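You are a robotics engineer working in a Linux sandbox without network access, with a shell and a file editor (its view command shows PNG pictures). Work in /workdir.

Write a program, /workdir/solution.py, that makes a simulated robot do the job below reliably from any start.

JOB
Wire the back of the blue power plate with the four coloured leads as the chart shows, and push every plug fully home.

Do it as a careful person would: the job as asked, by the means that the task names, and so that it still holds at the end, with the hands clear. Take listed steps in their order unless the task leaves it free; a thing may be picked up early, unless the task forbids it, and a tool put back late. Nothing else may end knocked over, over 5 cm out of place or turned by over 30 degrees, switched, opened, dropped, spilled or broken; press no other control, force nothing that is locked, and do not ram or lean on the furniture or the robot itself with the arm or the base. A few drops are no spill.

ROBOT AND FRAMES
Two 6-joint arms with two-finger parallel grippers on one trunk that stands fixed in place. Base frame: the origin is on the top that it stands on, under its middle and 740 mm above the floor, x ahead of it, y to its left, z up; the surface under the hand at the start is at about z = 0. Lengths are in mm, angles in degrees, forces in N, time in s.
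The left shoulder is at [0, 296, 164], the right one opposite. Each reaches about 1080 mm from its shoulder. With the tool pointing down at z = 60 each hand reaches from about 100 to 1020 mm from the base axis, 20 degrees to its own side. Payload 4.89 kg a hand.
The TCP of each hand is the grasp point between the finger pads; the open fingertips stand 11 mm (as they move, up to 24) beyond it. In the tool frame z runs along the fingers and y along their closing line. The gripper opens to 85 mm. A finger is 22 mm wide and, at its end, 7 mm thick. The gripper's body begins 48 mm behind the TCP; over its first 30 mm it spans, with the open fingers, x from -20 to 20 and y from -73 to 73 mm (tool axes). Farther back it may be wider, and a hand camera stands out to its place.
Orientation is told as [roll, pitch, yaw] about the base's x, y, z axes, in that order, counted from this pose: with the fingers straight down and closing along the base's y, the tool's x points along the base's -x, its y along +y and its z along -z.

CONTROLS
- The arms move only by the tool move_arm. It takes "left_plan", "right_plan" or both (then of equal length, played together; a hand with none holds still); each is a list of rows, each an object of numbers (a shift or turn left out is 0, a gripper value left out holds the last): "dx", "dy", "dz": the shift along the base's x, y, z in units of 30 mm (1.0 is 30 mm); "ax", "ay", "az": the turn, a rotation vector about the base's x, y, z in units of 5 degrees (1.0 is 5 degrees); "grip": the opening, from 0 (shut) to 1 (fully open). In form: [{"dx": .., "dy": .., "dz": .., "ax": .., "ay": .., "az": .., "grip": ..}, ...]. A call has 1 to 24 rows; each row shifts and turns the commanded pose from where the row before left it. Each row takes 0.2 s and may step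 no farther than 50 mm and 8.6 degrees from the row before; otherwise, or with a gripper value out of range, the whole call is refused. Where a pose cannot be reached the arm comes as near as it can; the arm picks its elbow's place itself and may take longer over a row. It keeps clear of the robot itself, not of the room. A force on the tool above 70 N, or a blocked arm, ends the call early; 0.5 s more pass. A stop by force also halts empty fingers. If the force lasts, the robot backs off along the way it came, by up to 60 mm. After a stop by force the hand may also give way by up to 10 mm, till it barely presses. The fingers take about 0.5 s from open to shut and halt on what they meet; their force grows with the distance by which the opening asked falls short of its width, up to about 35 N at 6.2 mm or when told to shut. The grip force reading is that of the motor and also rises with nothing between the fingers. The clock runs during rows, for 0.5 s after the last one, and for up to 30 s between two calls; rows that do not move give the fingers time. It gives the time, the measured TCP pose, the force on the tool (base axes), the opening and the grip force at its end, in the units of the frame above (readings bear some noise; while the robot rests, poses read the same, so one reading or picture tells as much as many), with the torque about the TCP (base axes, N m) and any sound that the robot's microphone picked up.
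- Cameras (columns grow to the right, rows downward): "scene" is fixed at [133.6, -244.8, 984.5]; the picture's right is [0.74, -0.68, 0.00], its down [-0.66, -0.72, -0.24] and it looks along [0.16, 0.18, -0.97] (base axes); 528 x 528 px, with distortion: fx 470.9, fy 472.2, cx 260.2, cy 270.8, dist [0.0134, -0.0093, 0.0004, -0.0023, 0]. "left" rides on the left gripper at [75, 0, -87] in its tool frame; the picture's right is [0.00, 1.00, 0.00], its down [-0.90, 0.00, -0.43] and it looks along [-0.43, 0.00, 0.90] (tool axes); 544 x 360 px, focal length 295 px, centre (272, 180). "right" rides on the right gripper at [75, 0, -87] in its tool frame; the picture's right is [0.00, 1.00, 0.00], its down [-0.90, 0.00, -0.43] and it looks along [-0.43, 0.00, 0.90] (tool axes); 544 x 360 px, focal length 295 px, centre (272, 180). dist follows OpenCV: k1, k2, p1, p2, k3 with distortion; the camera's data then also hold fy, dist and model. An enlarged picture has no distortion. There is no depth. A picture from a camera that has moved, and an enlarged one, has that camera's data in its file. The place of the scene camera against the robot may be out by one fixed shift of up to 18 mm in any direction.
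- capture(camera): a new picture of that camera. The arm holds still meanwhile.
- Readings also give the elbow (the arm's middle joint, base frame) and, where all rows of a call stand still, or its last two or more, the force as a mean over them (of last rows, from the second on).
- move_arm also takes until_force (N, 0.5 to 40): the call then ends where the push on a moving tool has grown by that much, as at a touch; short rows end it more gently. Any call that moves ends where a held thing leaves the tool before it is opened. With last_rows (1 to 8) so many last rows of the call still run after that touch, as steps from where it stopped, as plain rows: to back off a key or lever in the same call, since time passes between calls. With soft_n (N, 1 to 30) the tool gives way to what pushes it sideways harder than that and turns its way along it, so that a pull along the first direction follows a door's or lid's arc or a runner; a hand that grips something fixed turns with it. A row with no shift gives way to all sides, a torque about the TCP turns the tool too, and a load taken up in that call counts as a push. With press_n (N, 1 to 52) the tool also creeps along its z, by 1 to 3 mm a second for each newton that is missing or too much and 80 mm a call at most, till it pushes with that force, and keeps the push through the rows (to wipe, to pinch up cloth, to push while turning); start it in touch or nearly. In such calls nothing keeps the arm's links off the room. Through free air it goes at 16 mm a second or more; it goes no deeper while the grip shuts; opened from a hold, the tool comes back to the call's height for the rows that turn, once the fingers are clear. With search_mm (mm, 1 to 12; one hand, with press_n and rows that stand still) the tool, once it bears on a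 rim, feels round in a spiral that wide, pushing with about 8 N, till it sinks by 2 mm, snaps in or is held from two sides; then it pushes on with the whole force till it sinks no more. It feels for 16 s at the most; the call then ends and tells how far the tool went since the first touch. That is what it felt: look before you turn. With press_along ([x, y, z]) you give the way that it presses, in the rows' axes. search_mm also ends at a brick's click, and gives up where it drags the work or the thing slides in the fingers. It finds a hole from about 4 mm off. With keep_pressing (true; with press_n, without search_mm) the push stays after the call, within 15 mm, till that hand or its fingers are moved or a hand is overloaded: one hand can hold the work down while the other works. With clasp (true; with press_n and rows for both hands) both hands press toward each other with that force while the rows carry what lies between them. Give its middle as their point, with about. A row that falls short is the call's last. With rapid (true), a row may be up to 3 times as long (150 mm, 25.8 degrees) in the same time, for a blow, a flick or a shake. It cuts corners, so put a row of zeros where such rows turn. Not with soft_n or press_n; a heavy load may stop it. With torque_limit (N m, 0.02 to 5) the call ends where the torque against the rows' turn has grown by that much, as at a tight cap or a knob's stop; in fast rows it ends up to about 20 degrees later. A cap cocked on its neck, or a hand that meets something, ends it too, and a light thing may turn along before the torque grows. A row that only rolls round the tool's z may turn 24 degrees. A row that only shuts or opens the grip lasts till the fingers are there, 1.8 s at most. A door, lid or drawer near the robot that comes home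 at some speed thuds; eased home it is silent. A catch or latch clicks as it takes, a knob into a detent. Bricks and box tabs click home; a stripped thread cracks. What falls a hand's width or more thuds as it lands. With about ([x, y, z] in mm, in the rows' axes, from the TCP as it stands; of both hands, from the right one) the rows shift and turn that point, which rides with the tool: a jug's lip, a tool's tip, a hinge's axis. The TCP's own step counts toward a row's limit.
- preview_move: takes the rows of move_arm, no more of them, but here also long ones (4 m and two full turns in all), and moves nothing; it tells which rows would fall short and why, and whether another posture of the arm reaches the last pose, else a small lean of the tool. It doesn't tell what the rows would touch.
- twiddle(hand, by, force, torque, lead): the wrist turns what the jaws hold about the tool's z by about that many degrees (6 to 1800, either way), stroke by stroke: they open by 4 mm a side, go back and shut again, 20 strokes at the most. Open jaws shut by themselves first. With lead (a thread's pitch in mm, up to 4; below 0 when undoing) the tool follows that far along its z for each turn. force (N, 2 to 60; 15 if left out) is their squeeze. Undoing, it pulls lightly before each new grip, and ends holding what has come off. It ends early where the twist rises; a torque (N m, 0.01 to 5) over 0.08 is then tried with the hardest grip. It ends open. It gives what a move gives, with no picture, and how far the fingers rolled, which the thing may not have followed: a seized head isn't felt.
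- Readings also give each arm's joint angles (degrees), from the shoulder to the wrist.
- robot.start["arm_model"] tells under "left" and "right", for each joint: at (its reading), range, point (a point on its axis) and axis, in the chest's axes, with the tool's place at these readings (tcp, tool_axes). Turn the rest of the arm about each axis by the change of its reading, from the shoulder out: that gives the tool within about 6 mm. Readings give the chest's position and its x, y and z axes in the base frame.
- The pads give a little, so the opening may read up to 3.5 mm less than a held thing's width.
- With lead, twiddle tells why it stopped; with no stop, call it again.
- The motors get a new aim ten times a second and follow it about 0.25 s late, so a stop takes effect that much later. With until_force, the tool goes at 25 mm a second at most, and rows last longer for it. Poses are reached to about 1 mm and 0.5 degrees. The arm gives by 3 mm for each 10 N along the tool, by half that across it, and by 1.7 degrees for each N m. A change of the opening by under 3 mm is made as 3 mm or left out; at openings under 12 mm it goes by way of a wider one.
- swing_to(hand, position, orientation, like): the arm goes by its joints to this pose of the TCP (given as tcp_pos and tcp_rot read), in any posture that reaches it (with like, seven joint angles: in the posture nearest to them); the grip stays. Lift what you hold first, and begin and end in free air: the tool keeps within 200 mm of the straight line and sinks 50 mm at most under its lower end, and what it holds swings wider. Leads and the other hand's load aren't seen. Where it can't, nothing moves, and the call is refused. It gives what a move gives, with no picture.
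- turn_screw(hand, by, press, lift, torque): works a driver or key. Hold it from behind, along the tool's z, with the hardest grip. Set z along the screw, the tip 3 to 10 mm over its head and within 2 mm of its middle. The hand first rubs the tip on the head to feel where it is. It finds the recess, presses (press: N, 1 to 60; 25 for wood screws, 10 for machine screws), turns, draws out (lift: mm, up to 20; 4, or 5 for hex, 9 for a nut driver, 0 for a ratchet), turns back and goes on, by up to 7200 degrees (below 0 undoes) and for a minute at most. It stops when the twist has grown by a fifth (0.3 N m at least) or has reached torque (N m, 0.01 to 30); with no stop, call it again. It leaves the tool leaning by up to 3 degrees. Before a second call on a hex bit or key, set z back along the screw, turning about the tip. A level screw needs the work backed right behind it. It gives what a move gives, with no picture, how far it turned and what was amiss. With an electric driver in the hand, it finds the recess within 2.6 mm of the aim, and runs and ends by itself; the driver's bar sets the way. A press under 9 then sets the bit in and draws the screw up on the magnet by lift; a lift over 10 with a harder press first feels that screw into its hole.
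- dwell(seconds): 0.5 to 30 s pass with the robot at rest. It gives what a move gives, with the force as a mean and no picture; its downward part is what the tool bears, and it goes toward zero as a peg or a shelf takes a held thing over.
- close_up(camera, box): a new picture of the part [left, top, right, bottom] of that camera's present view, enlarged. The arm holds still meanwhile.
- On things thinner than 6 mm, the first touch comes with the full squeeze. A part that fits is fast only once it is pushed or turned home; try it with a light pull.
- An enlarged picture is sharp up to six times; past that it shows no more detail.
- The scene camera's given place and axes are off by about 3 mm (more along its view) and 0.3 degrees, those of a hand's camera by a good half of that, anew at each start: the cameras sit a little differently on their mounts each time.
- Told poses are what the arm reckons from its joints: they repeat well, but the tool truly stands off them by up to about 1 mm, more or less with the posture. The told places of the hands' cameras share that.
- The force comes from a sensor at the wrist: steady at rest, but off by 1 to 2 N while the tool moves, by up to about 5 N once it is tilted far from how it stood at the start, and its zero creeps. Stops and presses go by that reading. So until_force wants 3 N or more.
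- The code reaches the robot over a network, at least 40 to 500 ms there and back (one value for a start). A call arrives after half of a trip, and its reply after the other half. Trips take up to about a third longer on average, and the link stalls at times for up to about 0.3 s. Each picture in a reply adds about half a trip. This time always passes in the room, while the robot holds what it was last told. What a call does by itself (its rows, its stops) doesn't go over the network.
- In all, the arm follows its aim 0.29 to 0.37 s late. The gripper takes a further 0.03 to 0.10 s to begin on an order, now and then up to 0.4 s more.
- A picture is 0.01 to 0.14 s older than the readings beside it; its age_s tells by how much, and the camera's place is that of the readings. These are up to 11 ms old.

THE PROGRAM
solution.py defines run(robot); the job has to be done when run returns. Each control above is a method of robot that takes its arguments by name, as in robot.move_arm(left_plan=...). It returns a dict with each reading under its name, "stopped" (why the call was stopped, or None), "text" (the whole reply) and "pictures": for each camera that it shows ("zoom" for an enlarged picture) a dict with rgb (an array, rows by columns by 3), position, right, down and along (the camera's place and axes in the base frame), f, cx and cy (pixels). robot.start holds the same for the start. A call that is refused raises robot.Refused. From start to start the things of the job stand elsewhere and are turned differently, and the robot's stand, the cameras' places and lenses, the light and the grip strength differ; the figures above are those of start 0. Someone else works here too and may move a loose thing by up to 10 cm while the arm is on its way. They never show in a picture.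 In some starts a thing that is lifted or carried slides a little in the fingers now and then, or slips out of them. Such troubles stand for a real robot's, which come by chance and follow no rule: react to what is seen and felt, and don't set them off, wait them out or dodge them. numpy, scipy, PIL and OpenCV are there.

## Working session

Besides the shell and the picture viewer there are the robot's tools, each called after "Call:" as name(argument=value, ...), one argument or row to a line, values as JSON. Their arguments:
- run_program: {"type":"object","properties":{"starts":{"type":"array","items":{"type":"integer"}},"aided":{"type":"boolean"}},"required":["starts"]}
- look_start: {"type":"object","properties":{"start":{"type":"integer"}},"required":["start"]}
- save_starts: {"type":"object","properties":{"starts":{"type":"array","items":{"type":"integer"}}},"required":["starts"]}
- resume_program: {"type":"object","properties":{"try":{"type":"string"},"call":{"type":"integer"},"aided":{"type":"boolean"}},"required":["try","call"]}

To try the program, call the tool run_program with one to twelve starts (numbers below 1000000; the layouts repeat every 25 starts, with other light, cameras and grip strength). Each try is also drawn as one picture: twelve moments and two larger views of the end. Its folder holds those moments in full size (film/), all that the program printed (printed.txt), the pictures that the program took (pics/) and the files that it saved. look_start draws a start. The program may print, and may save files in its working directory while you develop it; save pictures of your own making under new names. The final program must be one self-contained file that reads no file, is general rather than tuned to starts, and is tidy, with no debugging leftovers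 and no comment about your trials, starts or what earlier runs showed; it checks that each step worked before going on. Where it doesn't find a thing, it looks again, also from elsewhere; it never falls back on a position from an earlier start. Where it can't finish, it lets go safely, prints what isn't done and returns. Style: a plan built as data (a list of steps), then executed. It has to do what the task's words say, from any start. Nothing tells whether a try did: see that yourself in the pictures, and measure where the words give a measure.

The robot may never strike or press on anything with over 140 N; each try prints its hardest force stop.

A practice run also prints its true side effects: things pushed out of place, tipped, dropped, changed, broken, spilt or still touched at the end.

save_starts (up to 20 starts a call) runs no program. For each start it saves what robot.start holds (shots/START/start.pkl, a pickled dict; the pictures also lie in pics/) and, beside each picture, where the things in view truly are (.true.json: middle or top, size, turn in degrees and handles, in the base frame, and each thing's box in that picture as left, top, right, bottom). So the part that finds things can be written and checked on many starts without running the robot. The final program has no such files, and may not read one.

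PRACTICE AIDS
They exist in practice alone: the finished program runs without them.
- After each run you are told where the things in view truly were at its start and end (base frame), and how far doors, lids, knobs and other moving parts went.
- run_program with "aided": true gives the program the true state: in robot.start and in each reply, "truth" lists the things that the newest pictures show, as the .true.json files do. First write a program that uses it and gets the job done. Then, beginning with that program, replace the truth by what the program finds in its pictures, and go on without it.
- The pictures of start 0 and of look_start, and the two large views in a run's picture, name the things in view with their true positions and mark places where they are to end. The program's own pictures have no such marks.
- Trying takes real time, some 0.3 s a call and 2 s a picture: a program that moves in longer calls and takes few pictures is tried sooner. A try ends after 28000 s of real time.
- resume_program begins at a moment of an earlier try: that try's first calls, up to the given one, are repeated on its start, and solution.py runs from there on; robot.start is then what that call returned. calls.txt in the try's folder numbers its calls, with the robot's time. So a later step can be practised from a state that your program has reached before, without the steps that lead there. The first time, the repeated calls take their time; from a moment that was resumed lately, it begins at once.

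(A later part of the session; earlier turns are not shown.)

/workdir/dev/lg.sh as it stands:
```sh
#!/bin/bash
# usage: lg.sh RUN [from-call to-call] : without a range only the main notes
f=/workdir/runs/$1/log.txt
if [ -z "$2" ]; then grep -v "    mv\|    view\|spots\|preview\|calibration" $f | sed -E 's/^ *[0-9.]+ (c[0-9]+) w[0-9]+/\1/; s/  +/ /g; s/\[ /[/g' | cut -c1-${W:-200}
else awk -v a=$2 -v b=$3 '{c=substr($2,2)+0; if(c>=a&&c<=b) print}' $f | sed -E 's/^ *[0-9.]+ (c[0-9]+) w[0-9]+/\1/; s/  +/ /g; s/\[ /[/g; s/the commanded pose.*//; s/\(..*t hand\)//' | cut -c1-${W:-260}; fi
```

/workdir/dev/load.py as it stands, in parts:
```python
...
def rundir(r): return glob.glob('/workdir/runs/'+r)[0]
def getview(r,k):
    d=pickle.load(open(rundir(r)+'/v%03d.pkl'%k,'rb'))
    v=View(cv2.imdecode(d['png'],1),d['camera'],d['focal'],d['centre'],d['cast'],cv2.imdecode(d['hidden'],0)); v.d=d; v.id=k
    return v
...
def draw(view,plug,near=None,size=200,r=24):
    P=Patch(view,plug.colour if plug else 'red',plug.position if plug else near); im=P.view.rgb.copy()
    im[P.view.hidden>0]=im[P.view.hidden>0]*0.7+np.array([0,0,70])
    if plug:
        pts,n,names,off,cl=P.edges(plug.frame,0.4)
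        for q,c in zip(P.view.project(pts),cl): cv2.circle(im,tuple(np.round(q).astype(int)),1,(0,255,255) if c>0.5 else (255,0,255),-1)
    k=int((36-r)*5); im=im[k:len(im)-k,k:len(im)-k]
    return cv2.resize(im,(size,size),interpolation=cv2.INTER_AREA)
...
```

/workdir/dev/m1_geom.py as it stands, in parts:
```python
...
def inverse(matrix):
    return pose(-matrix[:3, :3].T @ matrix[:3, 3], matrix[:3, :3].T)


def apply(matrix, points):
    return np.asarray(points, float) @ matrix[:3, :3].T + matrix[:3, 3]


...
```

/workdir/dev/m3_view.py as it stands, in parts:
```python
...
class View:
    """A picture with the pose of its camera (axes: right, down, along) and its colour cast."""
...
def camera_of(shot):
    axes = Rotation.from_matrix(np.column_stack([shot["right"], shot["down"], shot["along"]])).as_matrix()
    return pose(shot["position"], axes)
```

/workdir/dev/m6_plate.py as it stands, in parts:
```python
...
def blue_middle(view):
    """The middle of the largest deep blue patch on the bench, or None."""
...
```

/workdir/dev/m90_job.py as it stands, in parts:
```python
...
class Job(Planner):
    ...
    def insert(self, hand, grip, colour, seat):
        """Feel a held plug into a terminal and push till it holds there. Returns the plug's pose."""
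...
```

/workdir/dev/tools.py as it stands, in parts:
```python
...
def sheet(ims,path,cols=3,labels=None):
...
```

View /workdir/v/a.png

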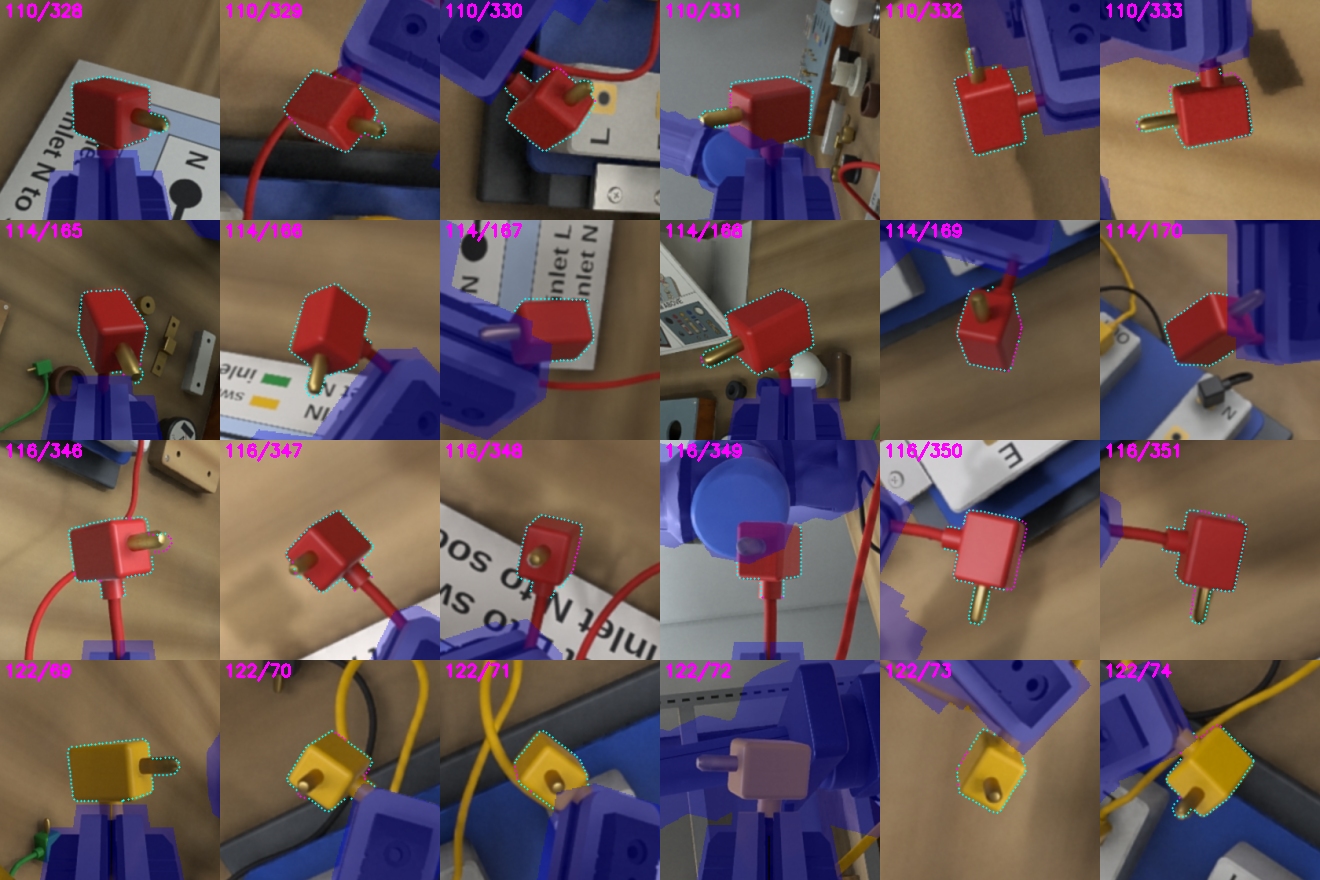

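```bash
cd /workdir/dev && F='s/ (ih[0-9]+:[^ ]*|U[0-9]+\/[^ ]*|!c[0-9]+ sweep -?[0-9]+ -?[0-9]+ -?[0-9]+|!c[0-9]+ unwind [-0-9.]+)//g'; python3 lg.py 021_start103 900 | sed -E "$F"; python3 lg.py 021_start122 | sed -E "$F" | cut -c1-600; grep -h pressed ../runs/021_start103/log.txt | tail -22 | awk '{printf "%s %s%s %s/%s; ",$2,$5,$6,$7,$8}'; echo; grep -h " seated " ../runs/021*/log.txt | cut -c18-140
```

```text
021_start103 o1.2 !c902 laid left [-100. 115. 40.] 1.2 
c904 GREEN2: ex307:0.67(-90,83,6) {R p7.8 [-91 83] cord-4 t26 m7.2 [0 110] s15} o1.9 held311:0.78[12,6,-4,7,9,25] TW131 s0 socketE105 <c996 rce': 7 12.1  13 : changed> ins(-0,-0,2)S pr1.0(+1.9)  pr-0.3  pr1.0(+1.2) !seen338:0.63,z3.3 !c1077 a plug that is not home cannot be drawn out  pr1.2(+2.3) !seen341:0.58,z0.9 
c1087 LOOK THE PLATE OVER:  pr0.0  pr-0.2(+1.4) !seen347:0.77,z-0.9  pr-0.1  pr-0.1(+2.3) !seen350:0.64,z0.0  pr-0.1  pr-0.3 
c1129 LOOK THE PLATE OVER: 
c1135 DRAW THE HANDS CLEAR:
021_start122 
c33 YELLOW1: ex24:0.93(296,79,6) ex27:0.83(285,44,6) {R p1.2 [296 80] PIN22 t2 m3.2 [-50 110] s0} o4.0 P(-20,-125) s0o12.5 socketL-105 ins(-0,-0,-0)S pr-0.9 
c164 YELLOW2: ex65:0.89(8,-166,7) {R p7.1 [8 -167] cord19 t19 m6.4 [0 -110] s15} <c194 rce': 7 22.0  3 : changed> o2.0 held69:0.74[1,0,0,22,-153,1] held72:0.69[1,0,2,-16,122,3] held75:0.71[5,0,0,14,-120,-1] !c219 laid right [20. 130. 40.] 2.0 !c221 the plug cannot be handed over 
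c221 YELLOW2: ex87:0.71(56,71,8)~ {R p3.4 [56 71] PIN22 t15 o14 m5.0 [50 -55] s15} o4.0 bp91:0.70[1,1,2,0,1,0] TW-104 s0 switchOUT-75 ins(1,-2,1)S pr-0.5(+2.9)  pr-0.3(+1.6) !seen116:0.37,z0.1 !c379 a plug that is not home cannot be drawn out  pr-inf !c382 the plug is not in its terminal  pr-0.8(+1.4) !seen119:0.53,z-1.3 
c392 BLACK1: ex131:0.88(98,104,5) ex134:0.77(50,-117,5) {L p0.5 [50 -117] PIN22 t1 m3.4 [-50 110] s0} o4.0 P(100,-155) s0o12.5 inletN-105 !c448 NO ROUTE left [150.7 82. 250.75] [173.24 10.58 163.53] !c482 NO ROUTE left [150.7 82. 250.75] [173.24 10.58 163.53] !c493 NO ROUTE left [150.7 82. 250.75] [173.24 10.58 163.53] !c504 NO ROUTE left [150.7 82. 250.75] [173.24 10.58 163.53] ins(1,2,-0)S pr-0.4 
c515 BLACK2: ex172:0.86(52,-170,6) {R p1.8 [53 -171] PIN22 t15 m6.5 [-0 -55] s0} o4.0 TW-125 s0 socketN-165 ins(1,1,0)S pr-0.7  pr-0.7  pr-0.6 
c615 RED1: ex202:0.77(-285,51,6) ex205:0.74(-82,-86,7) {R p4.2 [-82 -86] PIN22 t15 o14 m1.9 [-50 110] s0} o4.0 P(40,130) s0 inletL120 ins(2,-0,1)S pr-0.7 
c735 RED2: ex243:0.85(-34,132,5) {L p4.7 [-34 133] cord20 t4 o14 LAY} o2.0 !c768 laid left [40. 130. 40.] 2.0 
c770 RED2: ex256:0.84(33,142,11)~ {L p4.5 [33 142] cord20 t14 LAY} o2.5 !c804 laid left [-220. 115. 40.] 2.5 
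c806 RED2: ex269:0.83(-218,124,7) {L p0.0 [-219 124] PIN23 t2 m5.8 [-100 110] s0} o4.0 TW-101 s0o12.8 switchIN105 <c874 rce': 7 12.0  10 : changed> <c897 rce': 7 12.0  13 : changed> <c909 rce': 7 12.0  11 : changed> ins(1,0,2)S pr-0.2(+1.6)  pr-0.2  pr-0.2(+2.5) !seen298:0.77,z-0.1 
c940 GREEN1: ex310:0.83(-161,-86,5) ex313:0.86(-63,108,5) {R p0.0 [-64 109] PIN22 t2 m2.0 [-50 110] s0} <c975 rce': 7 22.0  3 : changed> o4.0 P(-100,130) s0 socketE105 <c1002 rce': 7 12.0  11 : changed> ins(-1,1,2)S pr-0.5 
c1064 GREEN2: ex351:0.68(-150,185,7)~ {L p6.2 [-151 186] cord26 t21 m5.9 [-100 110] s15} o1.5 held355:0.81[8,4,3,-31,41,23] s-15 inletE60 ins(2,0,0)S pr-0.3  pr-0.3  pr-0.0 
c1190 LOOK THE PLATE OVER: 
c1196 YELLOW2: ex394:0.67(-40,22,36)~ !c1226 the fingers cannot get at the lead 
c1226 YELLOW2: ex409:0.68(-39,22,35)~ !c1256 the fingers cannot get at the lead 
c1256 YELLOW2: ex424:0.67(-39,22,36)~ !c1286 the fingers cannot get at the lead 
c1286 YELLOW2: ex439:0.68(-39,22,36)~ !c1316 the fingers cannot get at the lead 
c1316 YELLOW2: ex454:0.67(-40,22,35)~ !c1346 the fingers cannot get at the lead  !c1346 no plug is in it  !c1346 no plug is in it  pr-0.4  pr-0.3  pr-0.0  pr-0.6  pr-0.1(+1.7) !seen460:0.76,z-0.4 
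c1372 LOOK THE PLATE OVER: 
c1378 YELLOW2: ex475:0.65(-40,22,35)~ {L p15.1 [-40 22] cord42 t13 m4.8 [50 -55] s15} o3.5 <c1410 rce': 9 3.5  1 : the held thing left the tool> <c1412 rce': 9 3.5  2 : changed> !c1413 laid left [-10. 45. 76.] 3.5 !c1415 the lead is caught 
c1415 YELLOW2: ex488:0.64(-38,21,35)~ !c1445 the fingers cannot get at the lead 
c1445 YELLOW2: ex503:0.64(-38,21,35)~ !c1475 the fingers cannot get at the lead 
c1475 YELLOW2: ex518:0.64(-38,21,36)~ !c1505 the fingers cannot get at the lead 
c1505 YELLOW2: ex533:0.64(-38,21,35)~ !c1535 the fingers cannot get at the lead  !c1535 no plug is in it  !c1535 no plug is in it  pr-0.6  pr-0.6  pr-0.5  pr-0.7  pr-0.8(+2.6) !seen539:0.76,z-0.9  pr-0.5  pr-0.5 
c1569 DRAW THE HANDS CLEAR:
c293 socketL 0.33/-0.17; c297 switchOUT 0.02/-0.38; c301 socketL 0.23/-0.17; c423 inletN 0.31/-0.19; c499 socketN 0.24/-0.06; c503 inletN 0.31/0.01; c507 socketN 1.54/0.34; c646 switchIN 0.01/-0.39; c740 inletL 0.1/-0.3; c744 inletL 0.1/-0.3; c748 switchIN 0.01/-0.39; c864 inletE 0.9/0.1; c1025 socketE 2.93/1.03; c1029 inletE 0.2/-0.3; c1033 socketE 2.23/1.03; c1081 socketE 3.53/1.23; c1097 switchOUT 0.42/0.02; c1101 socketL 1.23/-0.17; c1111 inletN 0.21/-0.09; c1115 socketN 2.24/-0.06; c1125 inletL 0.2/-0.1; c1129 switchIN 0.11/-0.29; 
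 seated [166, 167, 168] black 0.72 [0.85 0.68 0.25 0.99] d [ 0.36 -0.77  0.08] [ 0.62  2.72 -0.6 ]
7 seated [338, 339, 340] green 0.63 [0.82 0.35 0.25 0.97] d [ 0.73 -0.28  3.32] [-0.56  1.44  9.76]
0 seated [341, 342, 343] green 0.58 [0.72 0.32 0.25 0.95] d [ 0.57 -1.48  0.92] [-4.83  7.33 -1.9 ]
2 seated [347, 348, 349] yellow 0.77 [0.9  0.92 0.27 0.84] d [ 0.88 -1.2  -0.87] [ 0.38  0.35 21.04]
9 seated [350, 351, 352] black 0.64 [0.81 0.5  0.25 0.82] d [ 0.12 -0.94  0.01] [ 1.47  0.96 -1.52]
0 seated [375, 376, 377] red 0.73 [0.91 0.62 0.25 0.97] d [ 1.07 -0.15 -0.28] [1.06 1.24 0.23]
0 seated [520, 521, 522] green 0.8 [0.96 0.86 0.25 0.99] d [0.42 0.21 0.13] [ 2.1   0.77 -0.31]
9 seated [585, 586, 587] green 0.84 [0.98 0.99 0.25 0.99] d [ 0.25 -0.   -0.05] [1.66 1.22 0.16]
0 seated [345, 346, 347] green 0.77 [0.95 0.73 0.25 0.99] d [ 1.29 -0.33  0.1 ] [2.88 0.44 0.58]
0 seated [351, 352, 353] red 0.67 [0.82 0.75 0.25 0.65] d [ 1.    0.15 -0.01] [0.55 1.38 0.09]
 seated [94, 95, 96] yellow 0.78 [0.94 0.8  0.25 0.99] d [-0.09 -0.16  1.4 ] [-0.04 -1.91 -3.73]
4 seated [490, 491, 492] black 0.66 [0.8  0.74 0.25 0.68] d [-0.94  0.45 -0.85] [-0.52  0.2  -3.24]
4 seated [354, 355, 356] green 0.78 [0.93 0.79 0.26 0.99] d [-1.19  0.3   0.05] [ 3.87 -0.01  0.64]
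3 seated [398, 399, 400] green 0.77 [0.9  0.83 0.27 0.99] d [-0.81  0.19 -0.09] [-0.28 -2.65  1.98]
8 seated [323, 324, 325] green 0.78 [0.98 0.69 0.25 0.98] d [ 0.99  0.16 -1.44] [-0.31  1.38  0.76]
 seated [116, 117, 118] yellow 0.37 [0.45 0.44 0.28 0.16] d [-0.25  0.55  0.1 ] [ 3.13 -5.46 -8.9 ]
 seated [119, 120, 121] yellow 0.53 [0.65 0.26 0.25 0.89] d [ 0.11  1.62 -1.31] [ 2.66  1.5  12.86]
 seated [298, 299, 300] red 0.77 [0.95 0.78 0.25 0.94] d [ 1.93  1.28 -0.15] [-1.26  0.12  0.22]
4 seated [460, 461, 462] red 0.76 [0.92 0.77 0.25 0.93] d [ 1.83  1.17 -0.38] [-1.64  0.22  0.81]
5 seated [539, 540, 541] red 0.76 [0.93 0.77 0.25 0.92] d [ 2.12  0.82 -0.94] [-0.69  0.26  3.93]
```

```bash
cd /workdir/dev && cat > sv.py <<'E'
from load import *
# sv.py TITLE RUN:id,id ... : fitted plugs drawn on their views
ims=[];labs=[]
for a in sys.argv[2:]:
    r,ks=a.split(':'); ks=eval(ks+',')
    for p in pickle.load(open(rundir(r)+'/plugs.pkl','rb')):
        if p[0].startswith(sys.argv[1]) and p[1][0] in ks:
            for k in (p[1]*3)[:3]:
                class Q: colour=p[2]; frame=p[3]; position=p[3][:3,3]
                ims.append(draw(getview(r,k),Q,size=200,r=30)); labs.append('%s/%d'%(r[-3:],k))
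sheet(ims,'../v/a.png',min(6,len(ims)),labs)
E
python3 sv.py seated 021_start122:116,119 021_start103:338,341 021_start116:94,490 021_start113:345,351; W=150 ./lg.sh 021_start122 355 382 | grep -v view
```

```text
c355 mv l 1 [280.6, -55.3, 83.4] [-0.2, -15.2, 11.6] F [-0.9, -0.1, 0.1] [0.01, -0.13, -0.06] o 18.8
c356 mv l 7 [254.7, -59.9, 179.7] [-0.2, -15.2, 11.6] F [-1.2, -0.3, 0.1] [0.02, -0.18, -0.05] o 18.8
c357 mv l 15 [613.1, 499.5, 426.2] [-0.1, 0.0, 0.1] F [-0.3, -0.5, -0.5] [0.07, -0.05, -0.03] o 85.2
c358 mv r 23 [263.0, -58.3, 128.6] [0.2, -14.7, 11.2] F [0.2, 0.0, 0.2] [0.03, 0.05, 0.03] o 19.5
c359 mv r 7 {'until_force': 8} [280.3, -55.3, 83.6] [-0.1, -15.1, 11.3] F [-0.3, 0.1, 0.0] [0.01, -0.03, 0.01] o 19.5
c360 mv r 1 [280.3, -55.3, 83.6] [-0.1, -15.1, 11.3] F [-0.1, 0.1, 0.3] [0.0, 0.0, 0.0] o 0.0
c361 mv r 1 [280.3, -55.3, 83.6] [-0.1, -15.1, 11.3] F [0.1, 0.1, 0.1] [0.01, 0.0, 0.01] o 18.8
c362 mv r 7 [254.9, -61.1, 180.5] [-0.1, -15.1, 11.2] F [0.4, -0.4, -0.7] [0.1, 0.03, 0.0] o 18.8
c363 mv r 15 [263.1, -58.2, 128.9] [-0.1, 15.2, -169.1] F [0.3, 0.2, 0.0] [-0.01, 0.04, 0.04] o 18.8
c364 mv r 7 {'until_force': 8} [280.3, -55.8, 83.2] [-0.1, 15.1, -168.1] F [0.3, 0.1, 0.0] [-0.01, 0.04, 0.01] o 18.8
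c365 mv r 1 [280.3, -55.8, 83.2] [-0.1, 15.1, -168.1] F [0.3, 0.0, -0.1] [0.01, 0.03, 0.01] o 0.0
c366 mv r 1 [280.3, -55.8, 83.2] [-0.1, 15.1, -168.1] F [0.6, 0.3, 0.1] [-0.05, 0.08, 0.0] o 18.8
c367 mv r 7 [254.9, -61.5, 180.1] [-0.1, 15.2, -168.1] F [0.3, 0.5, -0.7] [-0.02, 0.02, -0.01] o 18.8
c368 mv r 21 [279.9, -932.2, 423.0] [0.1, 0.4, -30.5] F [0.3, 0.0, 0.2] [0.0, 0.05, 0.01] o 84.8
c369 mv l 19 [305.7, -50.6, 131.2] [-0.2, -14.9, -168.6] F [0.1, 0.1, -0.1] [-0.01, -0.01, 0.03] o 19.5
c370 mv l 7 {'until_force': 8} [292.8, -52.7, 84.1] [0.2, -15.1, -168.2] F [-0.1, -0.2, -0.1] [0.02, -0.03, 0.02] o 19.5
c371 mv l 1 [292.8, -52.7, 84.2] [0.2, -15.1, -168.2] F [0.2, 0.0, -0.8] [-0.01, 0.03, 0.01] o 0.0
c372 mv l 1 [292.8, -52.7, 84.1] [0.2, -15.1, -168.2] F [0.3, 0.1, -0.4] [-0.01, 0.03, 0.02] o 18.8
c373 mv l 7 [318.8, -47.0, 180.2] [0.2, -15.1, -168.2] F [0.0, -0.5, -0.7] [0.07, 0.0, -0.01] o 18.8
c374 mv l 15 [306.0, -50.7, 131.7] [-0.1, 15.3, 11.5] F [0.5, -0.2, -0.3] [0.03, 0.07, 0.02] o 18.8
c375 mv l 7 {'until_force': 8} [293.2, -52.4, 83.6] [0.4, 15.1, 11.5] F [0.5, 0.2, 0.1] [-0.02, 0.05, 0.02] o 18.8
c376 mv l 2 {'until_force': 8} [292.4, -53.1, 83.3] [-0.2, 15.0, 11.4] F [0.4, 0.0, -0.6] [0.02, 0.05, 0.04] o 18.8
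c377 mv l 1 [292.4, -53.1, 83.3] [-0.2, 14.9, 11.4] F [0.6, 0.0, -0.5] [0.02, 0.09, 0.03] o 0.0
c378 mv l 1 [292.4, -53.1, 83.2] [-0.2, 14.9, 11.4] F [0.2, -0.1, -0.5] [0.04, 0.02, 0.03] o 18.8
c379 mv l 7 [317.7, -47.4, 179.8] [-0.2, 14.9, 11.4] F [0.0, -0.4, -1.1] [0.05, 0.01, -0.01] o 18.8
c379 SETBACK a plug that is not home cannot be drawn out
c379 STEP push home the plug of switch OUT
c380 mv l 5 [287.9, -54.0, 123.3] [0.1, 0.2, -0.1] F [-0.5, -0.4, 0.3] [0.05, -0.08, 0.0] o 0.0
c381 mv l 5 {'until_force': 5} [286.9, -53.8, 87.7] [0.1, 0.2, 0.0] F [-0.6, -0.3, 0.3] [0.01, -0.1, 0.0] o 0.0
c382 mv l 3 [287.0, -54.0, 148.1] [-0.1, 0.1, 0.5] F [-0.2, 0.0, -0.9] [0.0, -0.05, -0.03] o 0.0
c382 pressed switch OUT -inf -inf
c382 SETBACK the plug is not in its terminal
c382 STEP push home the plug of socket L
```

View /workdir/v/a.png

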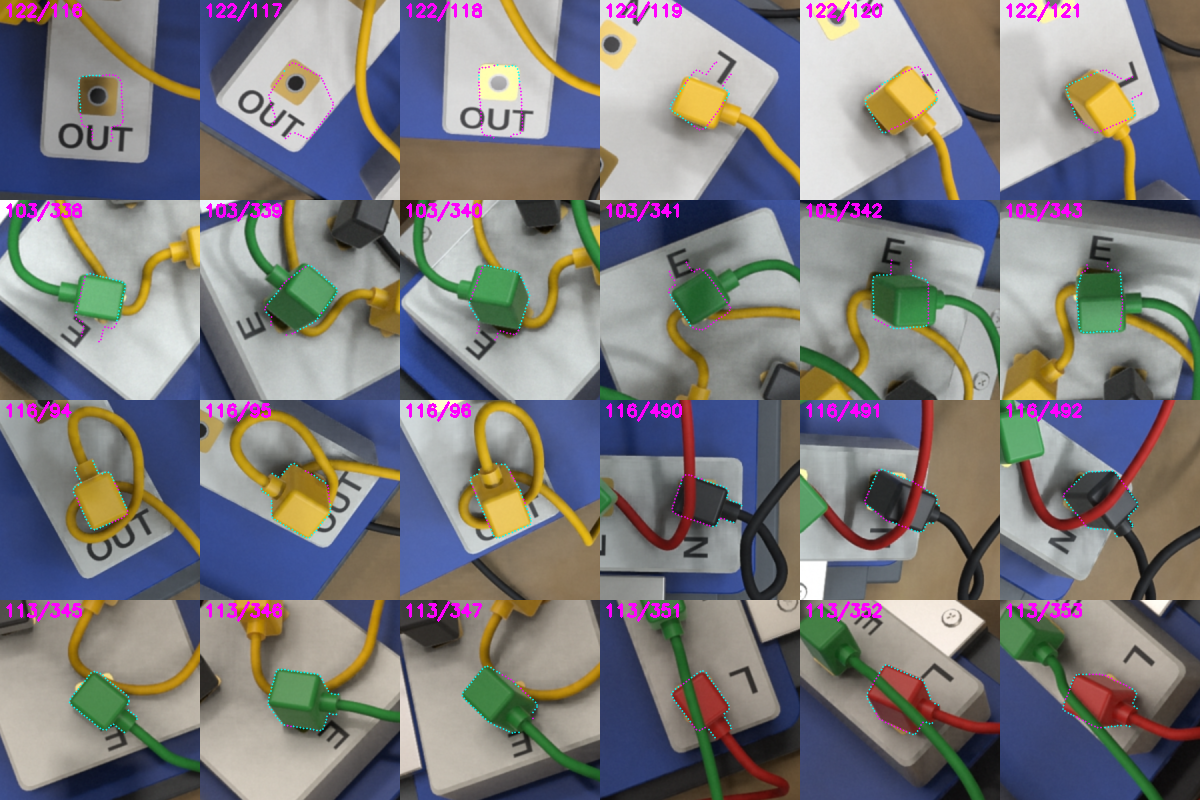

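```bash
cd /workdir/dev && cat ov.py t13.py; python3 ov.py 021_start116:35,382,426 021_start117:593,668,734
```

```text
from load import *
# ov.py RUN:call ... : mosaic of the survey after that call
def survey_ids(r,c):
    L=open(rundir(r)+'/log.txt').read().split('\n'); ids=[]
    for l in L:
        m=re.match(r' *[\d.]+ c(\d+) w\d+ +(.*)',l)
        if not m: continue
        if m[2].startswith('view'): ids.append(int(m[2].split()[1]))
        if m[2].startswith('spots yellow') and int(m[1])>=c: return ids[-6:],int(m[1])
def ovim(r,c,s=1.5):
    ids,c=survey_ids(r,c); plate=pickle.load(open(rundir(r)+'/bench.pkl','rb'))[0]
    xs,ys=np.arange(-390,400,s),np.arange(215,-235,-s); best=np.full((len(xs),len(ys)),1e9); out=np.zeros((len(xs),len(ys),3))
    for k in ids:
        v=getview(r,k); im=v.flatten(v.rgb,plate,xs,ys,4); h=v.flatten(v.hidden,plate,xs,ys,4,1.0); e=apply(inverse(plate),v.camera[:3,3])
        d=np.hypot(xs[:,None]-e[0],ys[None]-e[1])+1e6*(h>0.01); m=d<best; out[m]=im[m]; best[m]=d[m]
    return np.ascontiguousarray(out.transpose(1,0,2).astype(np.uint8)),c
if __name__=='__main__':
    ims=[];labs=[]
    for a in sys.argv[1:]:
        r,*c=a.split(':')
        for d in sorted(glob.glob('/workdir/runs/'+r)):
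            for cc in (c[0].split(',') if c else [0]):
                im,k=ovim(d.split('/')[-1],int(cc)); ims.append(im); labs.append(d.split('start')[1]+'/c%d'%k)
    sheet(ims,'../v/a.png',min(3,len(ims)),labs)
import os; os.environ['OMP_NUM_THREADS']=os.environ['OPENBLAS_NUM_THREADS']='1'
import load
from load import *
from multiprocessing import Pool
def cases(pat):
    for d in sorted(glob.glob('/workdir/runs/'+pat)):
        r=d.split('/')[-1]
        for l in open(d+'/log.txt'):
            m=re.match(r' *[\d.]+ c(\d+) w\d+ +(.*)',l)
            if not m: continue
            if m[2].startswith('STEP'): c=int(m[1]); ks=[]
            if m[2].startswith('examine') and 'None' not in m[2] and float(m[2].split('] ')[1].split()[1])>0.55: ks.append(int(re.findall(r'\d+',m[2])[0]))
            if m[2].startswith('choice') and ks: yield r,c,ks
def work(a):
    cv2.setNumThreads(0); r,c,ks=a; out=[]; load.note=lambda *a: out.append(' '.join(map(str,a)))
    J=getjob(r,c); P=pickle.load(open(rundir(r)+'/plugs.pkl','rb')); plugs=[]
    for k in ks:
        title,ids,colour,frame,sh=[p for p in P if k in p[1]][0]
        plugs.append(Plug(colour,frame,sh)); J.note_cords([getview(r,i) for i in ids],frame[:3,3],80)
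    J.spots[colour]=[p.position for p in plugs]
    t=time.time(); ch=J.choose_pinch(plugs); t1=time.time()
    if ch:
        load.trace_choice(ch,J.plate); p,k,m=ch; J.spots[colour]=[]; J.mind_plugs()
        if m:
            d=J.plan_delivery(k.hand.partner,m.frame@m.grip.tool,m.grip,colour,m.spin)
            out.append('NONE' if d is None else '%s %d p%.1f'%(d[0].terminal,round(bearing((inverse(J.plate)@d[0].frame)[:,1])),d[0].price))
    return '%s/%d %s%d '%(r.split('start')[1],c,colour[0],3-len(J.free_terminals(colour)))+re.sub(r' +',' ',' '.join(out).replace('. ',' ').replace('.]',']').replace('[ ','[').replace('choice ',''))+' %.0f+%.0fs'%(t1-t,time.time()-t1)
if __name__=='__main__':
    C=[c for a in sys.argv[1:] for c in cases(a.split(':')[0]) if ':' not in a or str(c[1]) in a.split(':')[1].split(',')]
    with Pool(min(len(C),os.cpu_count())) as p:
        for o in p.imap(work,C): print(o,flush=True)
```

View /workdir/v/a.png

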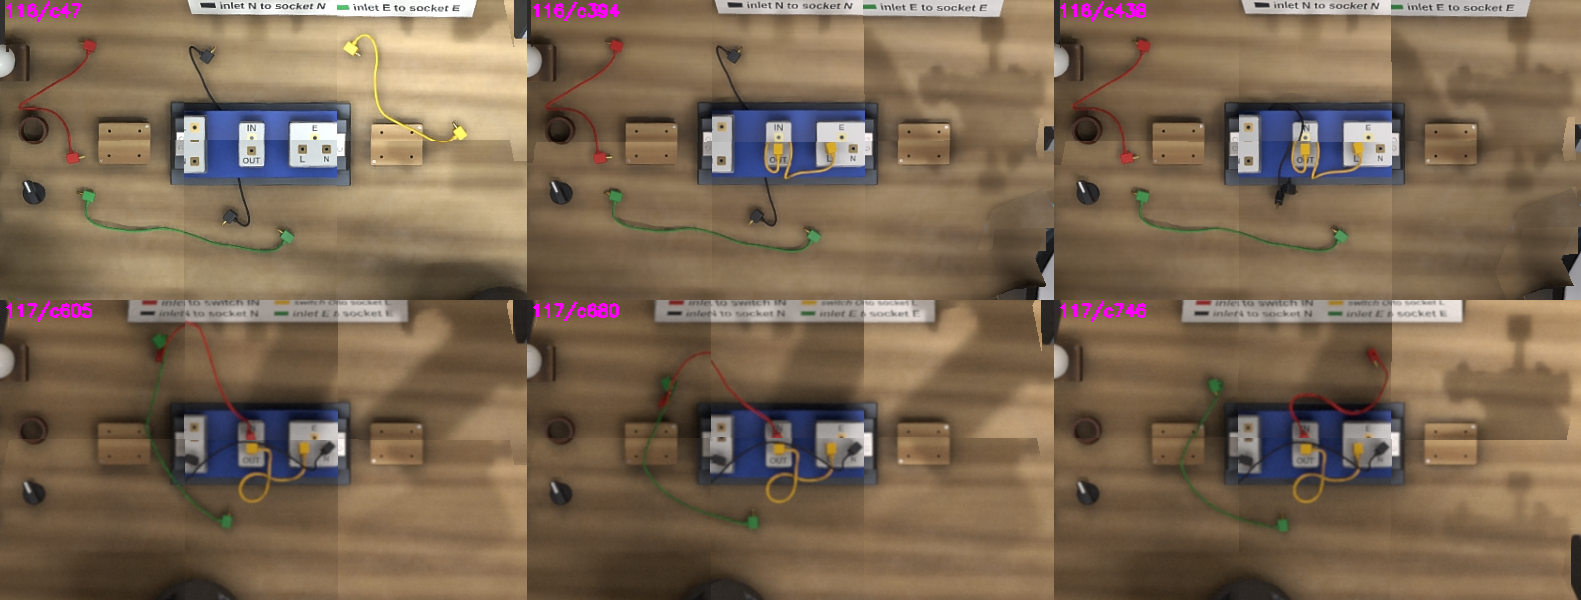

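```bash
cd /workdir/dev && cat > q.py <<'E'
from load import *
import json
for s in range(25):
    T={}
    for f in glob.glob('/workdir/shots/%d/pics/*.true.json'%s):
        d=json.load(open(f)); d=d if isinstance(d,list) else d.get('things',d)
        for t in d: T[(t['name'],str(t.get('middle',t.get('top'))))]=t
    if s==16: print([k for k in T if 'plug' in k[0] or 'plate' in k[0]])
r='021_start116'; plate=pickle.load(open(rundir(r)+'/bench.pkl','rb'))[0]; print(apply(plate,[(-46,-108,6),(-80,130,4)]))
r='021_start117'
for k in (249,250,251,264,265,266,369,370,371): v=getview(r,k); print(k,v.d['hand'],round(v.focal),v.camera[2,3].round())
E
python3 q.py; python3 sv.py examine 021_start117:249,264,267,369,210,98 021_start118:272,310
```

```text
[('red plug', 'None'), ('green plug', 'None'), ('yellow plug', 'None'), ('black plug', 'None')]
[[249.21 -12.79   5.76]
 [487.77  17.04   3.77]]
249 right 534 246.0
250 right 532 219.0
251 right 530 219.0
264 right 530 244.0
265 right 530 217.0
266 right 529 216.0
369 right 529 243.0
370 right 529 216.0
371 right 528 216.0
```

View /workdir/v/a.png

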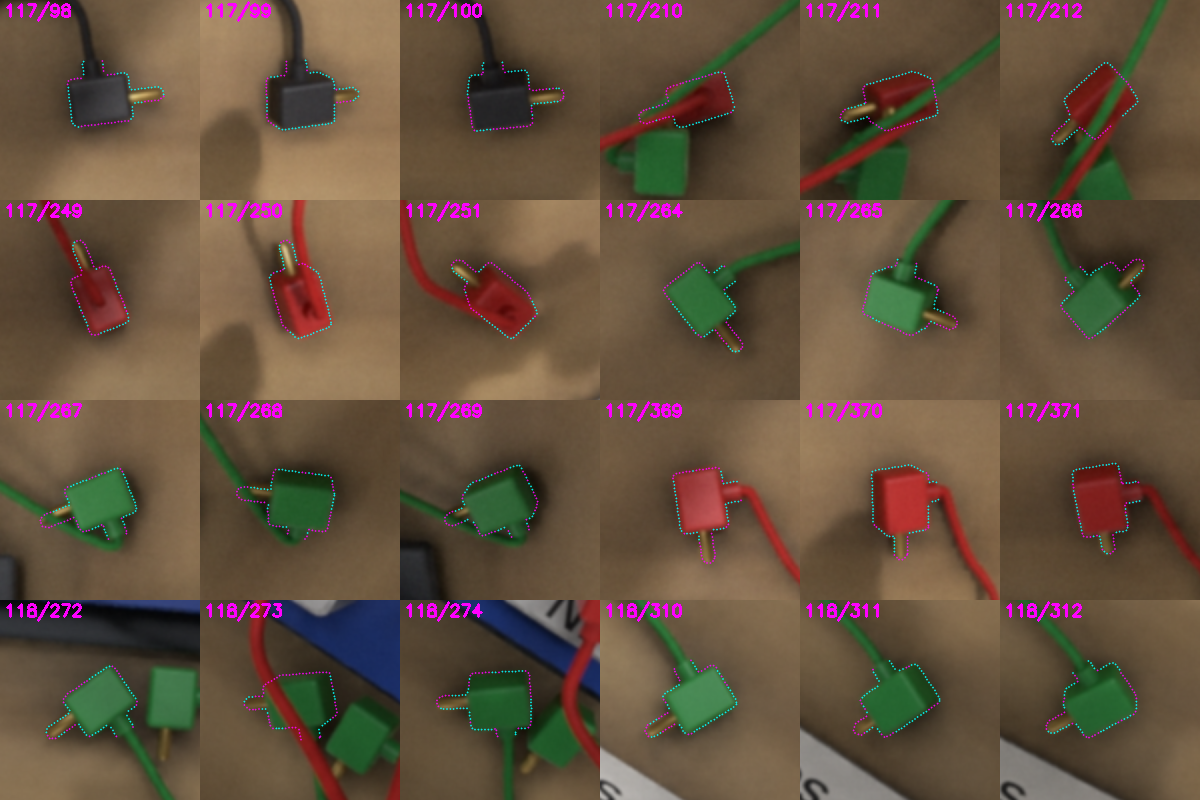

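```bash
cd /workdir/dev && head -c 600 ../shots/16/pics/*scene.true.json; echo; cat > q.py <<'E'
from load import *
import json
for s in (16,17,18):
    T=set()
    for f in glob.glob('/workdir/shots/%d/pics/*.true.json'%s):
        d=json.load(open(f)); d=d if isinstance(d,list) else d.get('things',d)
        for t in d: T.add((t['name'],str([v for k,v in t.items() if k.startswith(('mid','top'))])))
    print(s,sorted(k for k in T if 'plug' in k[0]))
    r='021_start1%d'%s
    print([(p[2],p[3][:2,3].round().tolist()) for p in pickle.load(open(rundir(r)+'/plugs.pkl','rb')) if p[0]=='examine' and p[2]][:0])
    plate=pickle.load(open(rundir(r)+'/bench.pkl','rb'))[0]
    for l in [l for l in open(rundir(r)+'/log.txt') if ' spots ' in l][:4]: print('   ',l.split()[4],[apply(plate,p[:3])[:2].round().tolist() for p in eval(l[l.index('['):])[:2]])
E
python3 q.py
```

```text
{"time_s": 0.0, "things": [{"name": "red lead", "centre": [426.0, 246.0, 17.0], "corners": [[350.0, 223.0, 7.0], [496.0, 195.0, 6.0], [496.0, 195.0, 6.0], [417.0, 293.0, 20.0]], "top_z": 44.0, "box": [68, 301, 120, 363]}, {"name": "red plug", "centre": [509.0, 197.0, 6.0], "size": [12.0, 14.0, 28.0], "yaw": 158.0, "tilt": 90, "foot_top_z": [0.0, 12.0], "box": [86, 292, 100, 302]}, {"name": "red plug", "centre": [340.0, 215.0, 6.0], "size": [12.0, 14.0, 28.0], "yaw": -170.0, "tilt": 90, "foot_top_z": [0.0, 13.0], "box": [118, 359, 131, 372]}, {"name": "green lead", "centre": [222.0, 64.0, 5.0],
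16 [('black plug', '[]'), ('green plug', '[]'), ('red plug', '[]'), ('yellow plug', '[]')]
[]
    yellow [[368.0, -358.0], [498.0, -201.0]]
    black [[248.0, -16.0], [489.0, 19.0]]
    red [[340.0, 222.0], [508.0, 194.0]]
    green [[217.0, -98.0], [281.0, 198.0]]
17 [('black plug', '[]'), ('green plug', '[]'), ('red plug', '[]'), ('yellow plug', '[]')]
[]
    yellow [[201.0, -787.0], [133.0, -771.0]]
    black [[462.0, -651.0], [464.0, -594.0]]
    red [[447.0, -457.0], [240.0, -307.0]]
    green [[183.0, -519.0], [401.0, -346.0]]
18 [('black plug', '[]'), ('green plug', '[]'), ('red plug', '[]'), ('yellow plug', '[]')]
[]
    yellow [[413.0, -234.0], [264.0, -288.0]]
    black [[434.0, -282.0], [458.0, -428.0]]
    red [[188.0, -80.0], [214.0, 173.0]]
    green [[216.0, -12.0], [415.0, -116.0]]
```

```bash
cd /workdir/dev && cat > mv.py <<'E'
from load import *
import json
# which leads stand elsewhere at the first survey than at the start
for d in sorted(glob.glob('/workdir/runs/'+sys.argv[1])):
    r=d.split('/')[-1]; s=int(r.split('start')[1])%25; T={}
    for f in glob.glob('/workdir/shots/%d/pics/*.true.json'%s):
        for t in json.load(open(f))['things']:
            if t['name'].endswith('plug'): T.setdefault(t['name'].split()[0],set()).add(tuple(t['centre']))
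    plate=pickle.load(open(d+'/bench.pkl','rb'))[0]; out=[]
    for l in [l for l in open(d+'/log.txt') if ' spots ' in l][:4]:
        c=l.split()[4]; P=np.array([p[:3] for p in eval(l[l.index('['):])[:2]]); Q=apply(inverse(plate),np.array(list(T.get(c,[(0,0,0)]))))
        if len(P) and cdist(Q,P).min(axis=1).max()>20: out.append((c,Q[:,:2].round().astype(int).tolist(),P[:,:2].tolist()))
    print(r,out)
E
python3 mv.py '021*'
```

```text
021_start103 []
021_start104 []
021_start108 []
021_start110 []
021_start113 []
021_start114 []
021_start116 []
021_start117 []
021_start118 []
021_start119 []
021_start121 []
021_start122 []
```

```bash
cd /workdir/dev && cat > q.py <<'E'
from load import *
import json
ims=[];labs=[]
for s in range(25):
    st=pickle.load(open('/workdir/shots/%d/start.pkl','rb')); shot=st['pictures']['scene']
    v=View(shot["rgb"], camera_of(shot), shot["f"], (shot["cx"], shot["cy"])); m=blue_middle(v); T={}
    for f in glob.glob('/workdir/shots/%d/pics/*.true.json'%s):
        for t in json.load(open(f))['things']:
            if t['name'].endswith('lead'): T[t['name']]=t
    ds=glob.glob('/workdir/runs/*_start%d/bench.pkl'%s)+glob.glob('/workdir/runs/*_start%d/bench.pkl'%(100+s))
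    if ds:
        plate=pickle.load(open(sorted(ds)[-1],'rb'))[0]
        print(s,[(k[0],apply(inverse(plate),t['centre']).round().astype(int).tolist(),t['top_z']) for k,t in T.items() if np.all(np.abs(apply(inverse(plate),t['centre'])[:2])<(165,85))])
    else: print(s,'?',m,[(k[0],t['centre'],t['top_z']) for k,t in T.items()])
E
python3 q.py; python3 ov.py 021_start116:482,539,588;  python3 - <<'E'
import sys; sys.path.insert(0,'/workdir/dev')
from load import *
a=cv2.imread('/workdir/v/a.png')
ims=[getview('021_start116',k).rgb[...,::-1] for k in (131,132,135)]
b=np.hstack(ims); b=cv2.resize(b,(a.shape[1],int(b.shape[0]*a.shape[1]/b.shape[1])))
cv2.imwrite('/workdir/v/a.png',np.vstack([a,b]))
E
```

```text
Traceback (most recent call last):
  File "/workdir/dev/q.py", line 5, in <module>
    st=pickle.load(open('/workdir/shots/%d/start.pkl','rb')); shot=st['pictures']['scene']
                   ~~~~^^^^^^^^^^^^^^^^^^^^^^^^^^^^^^^^^^^^
FileNotFoundError: [Errno 2] No such file or directory: '/workdir/shots/%d/start.pkl'
```

View /workdir/v/a.png

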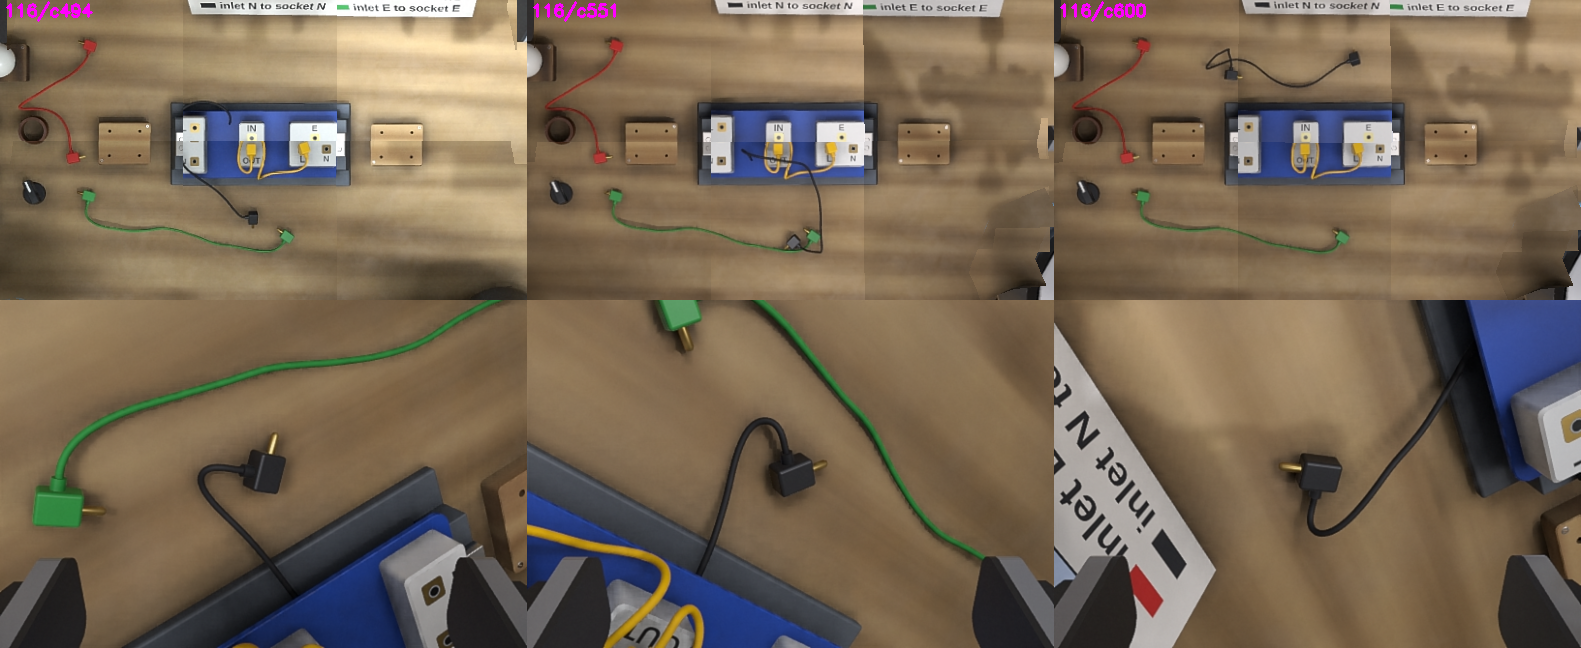

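```bash
cd /workdir/dev && sed -i "s#start.pkl','rb'#start.pkl'%s,'rb'#" q.py && python3 q.py
```

```text
0 [('g', [89, 13, 19], 35.0)]
1 [('g', [-116, 61, 31], 61.0)]
2 []
3 []
4 []
5 []
6 [('g', [-43, 65, 35], 78.0)]
7 [('g', [-163, 83, 8], 16.0), ('b', [140, -2, 11], 32.0)]
8 []
9 []
10 [('g', [-152, -10, 5], 11.0), ('b', [165, 82, 10], 16.0)]
11 [('r', [-122, -14, 6], 10.0), ('b', [125, -9, 19], 53.0)]
12 []
13 [('y', [156, 73, 11], 30.0), ('b', [102, -7, 11], 16.0)]
14 []
15 ? [ 330. -140.   50.] [('r', [346.0, 165.0, 14.0], 25.0), ('g', [463.0, 106.0, 11.0], 22.0), ('y', [261.0, -349.0, 15.0], 36.0), ('b', [320.0, -384.0, 16.0], 26.0)]
16 [('b', [-55, 13, 12], 23.0)]
17 [('r', [-151, 18, 12], 17.0), ('g', [-122, -60, 9], 20.0)]
18 [('g', [-128, 16, 12], 33.0), ('y', [134, -8, 21], 40.0)]
19 [('y', [110, -78, 27], 52.0)]
20 ? [306.  16.  50.] [('r', [329.0, 140.0, 5.0], 10.0), ('g', [364.0, 252.0, 10.0], 25.0), ('y', [295.0, -243.0, 12.0], 29.0), ('b', [225.0, -112.0, 3.0], 7.0)]
21 []
22 [('g', [-150, 37, 10], 21.0), ('b', [102, -21, 17], 37.0)]
23 ? [ 342. -104.   50.] [('r', [157.0, -11.0, 13.0], 32.0), ('g', [159.0, -109.0, 4.0], 8.0), ('y', [448.0, -338.0, 7.0], 16.0), ('b', [323.0, -150.0, 33.0], 67.0)]
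24 ? [ 366. -136.   50.] [('r', [206.0, -68.0, 12.0], 31.0), ('g', [426.0, 65.0, 4.0], 10.0), ('y', [252.0, -370.0, 12.0], 29.0), ('b', [479.0, -379.0, 5.0], 11.0)]
```

```bash
cd /workdir/dev && for s in 0 1 6 11; do ls -d ../runs/*_start$s | tail -1; done; python3 ov.py $(for s in 0 1 6 11 113 117 118 119 122; do basename $(ls -d ../runs/*_start$s/bench.pkl | tail -1 | xargs dirname); done)
```

```text
../runs/017_start0
../runs/017_start1
../runs/018_start6
../runs/018_start11
```

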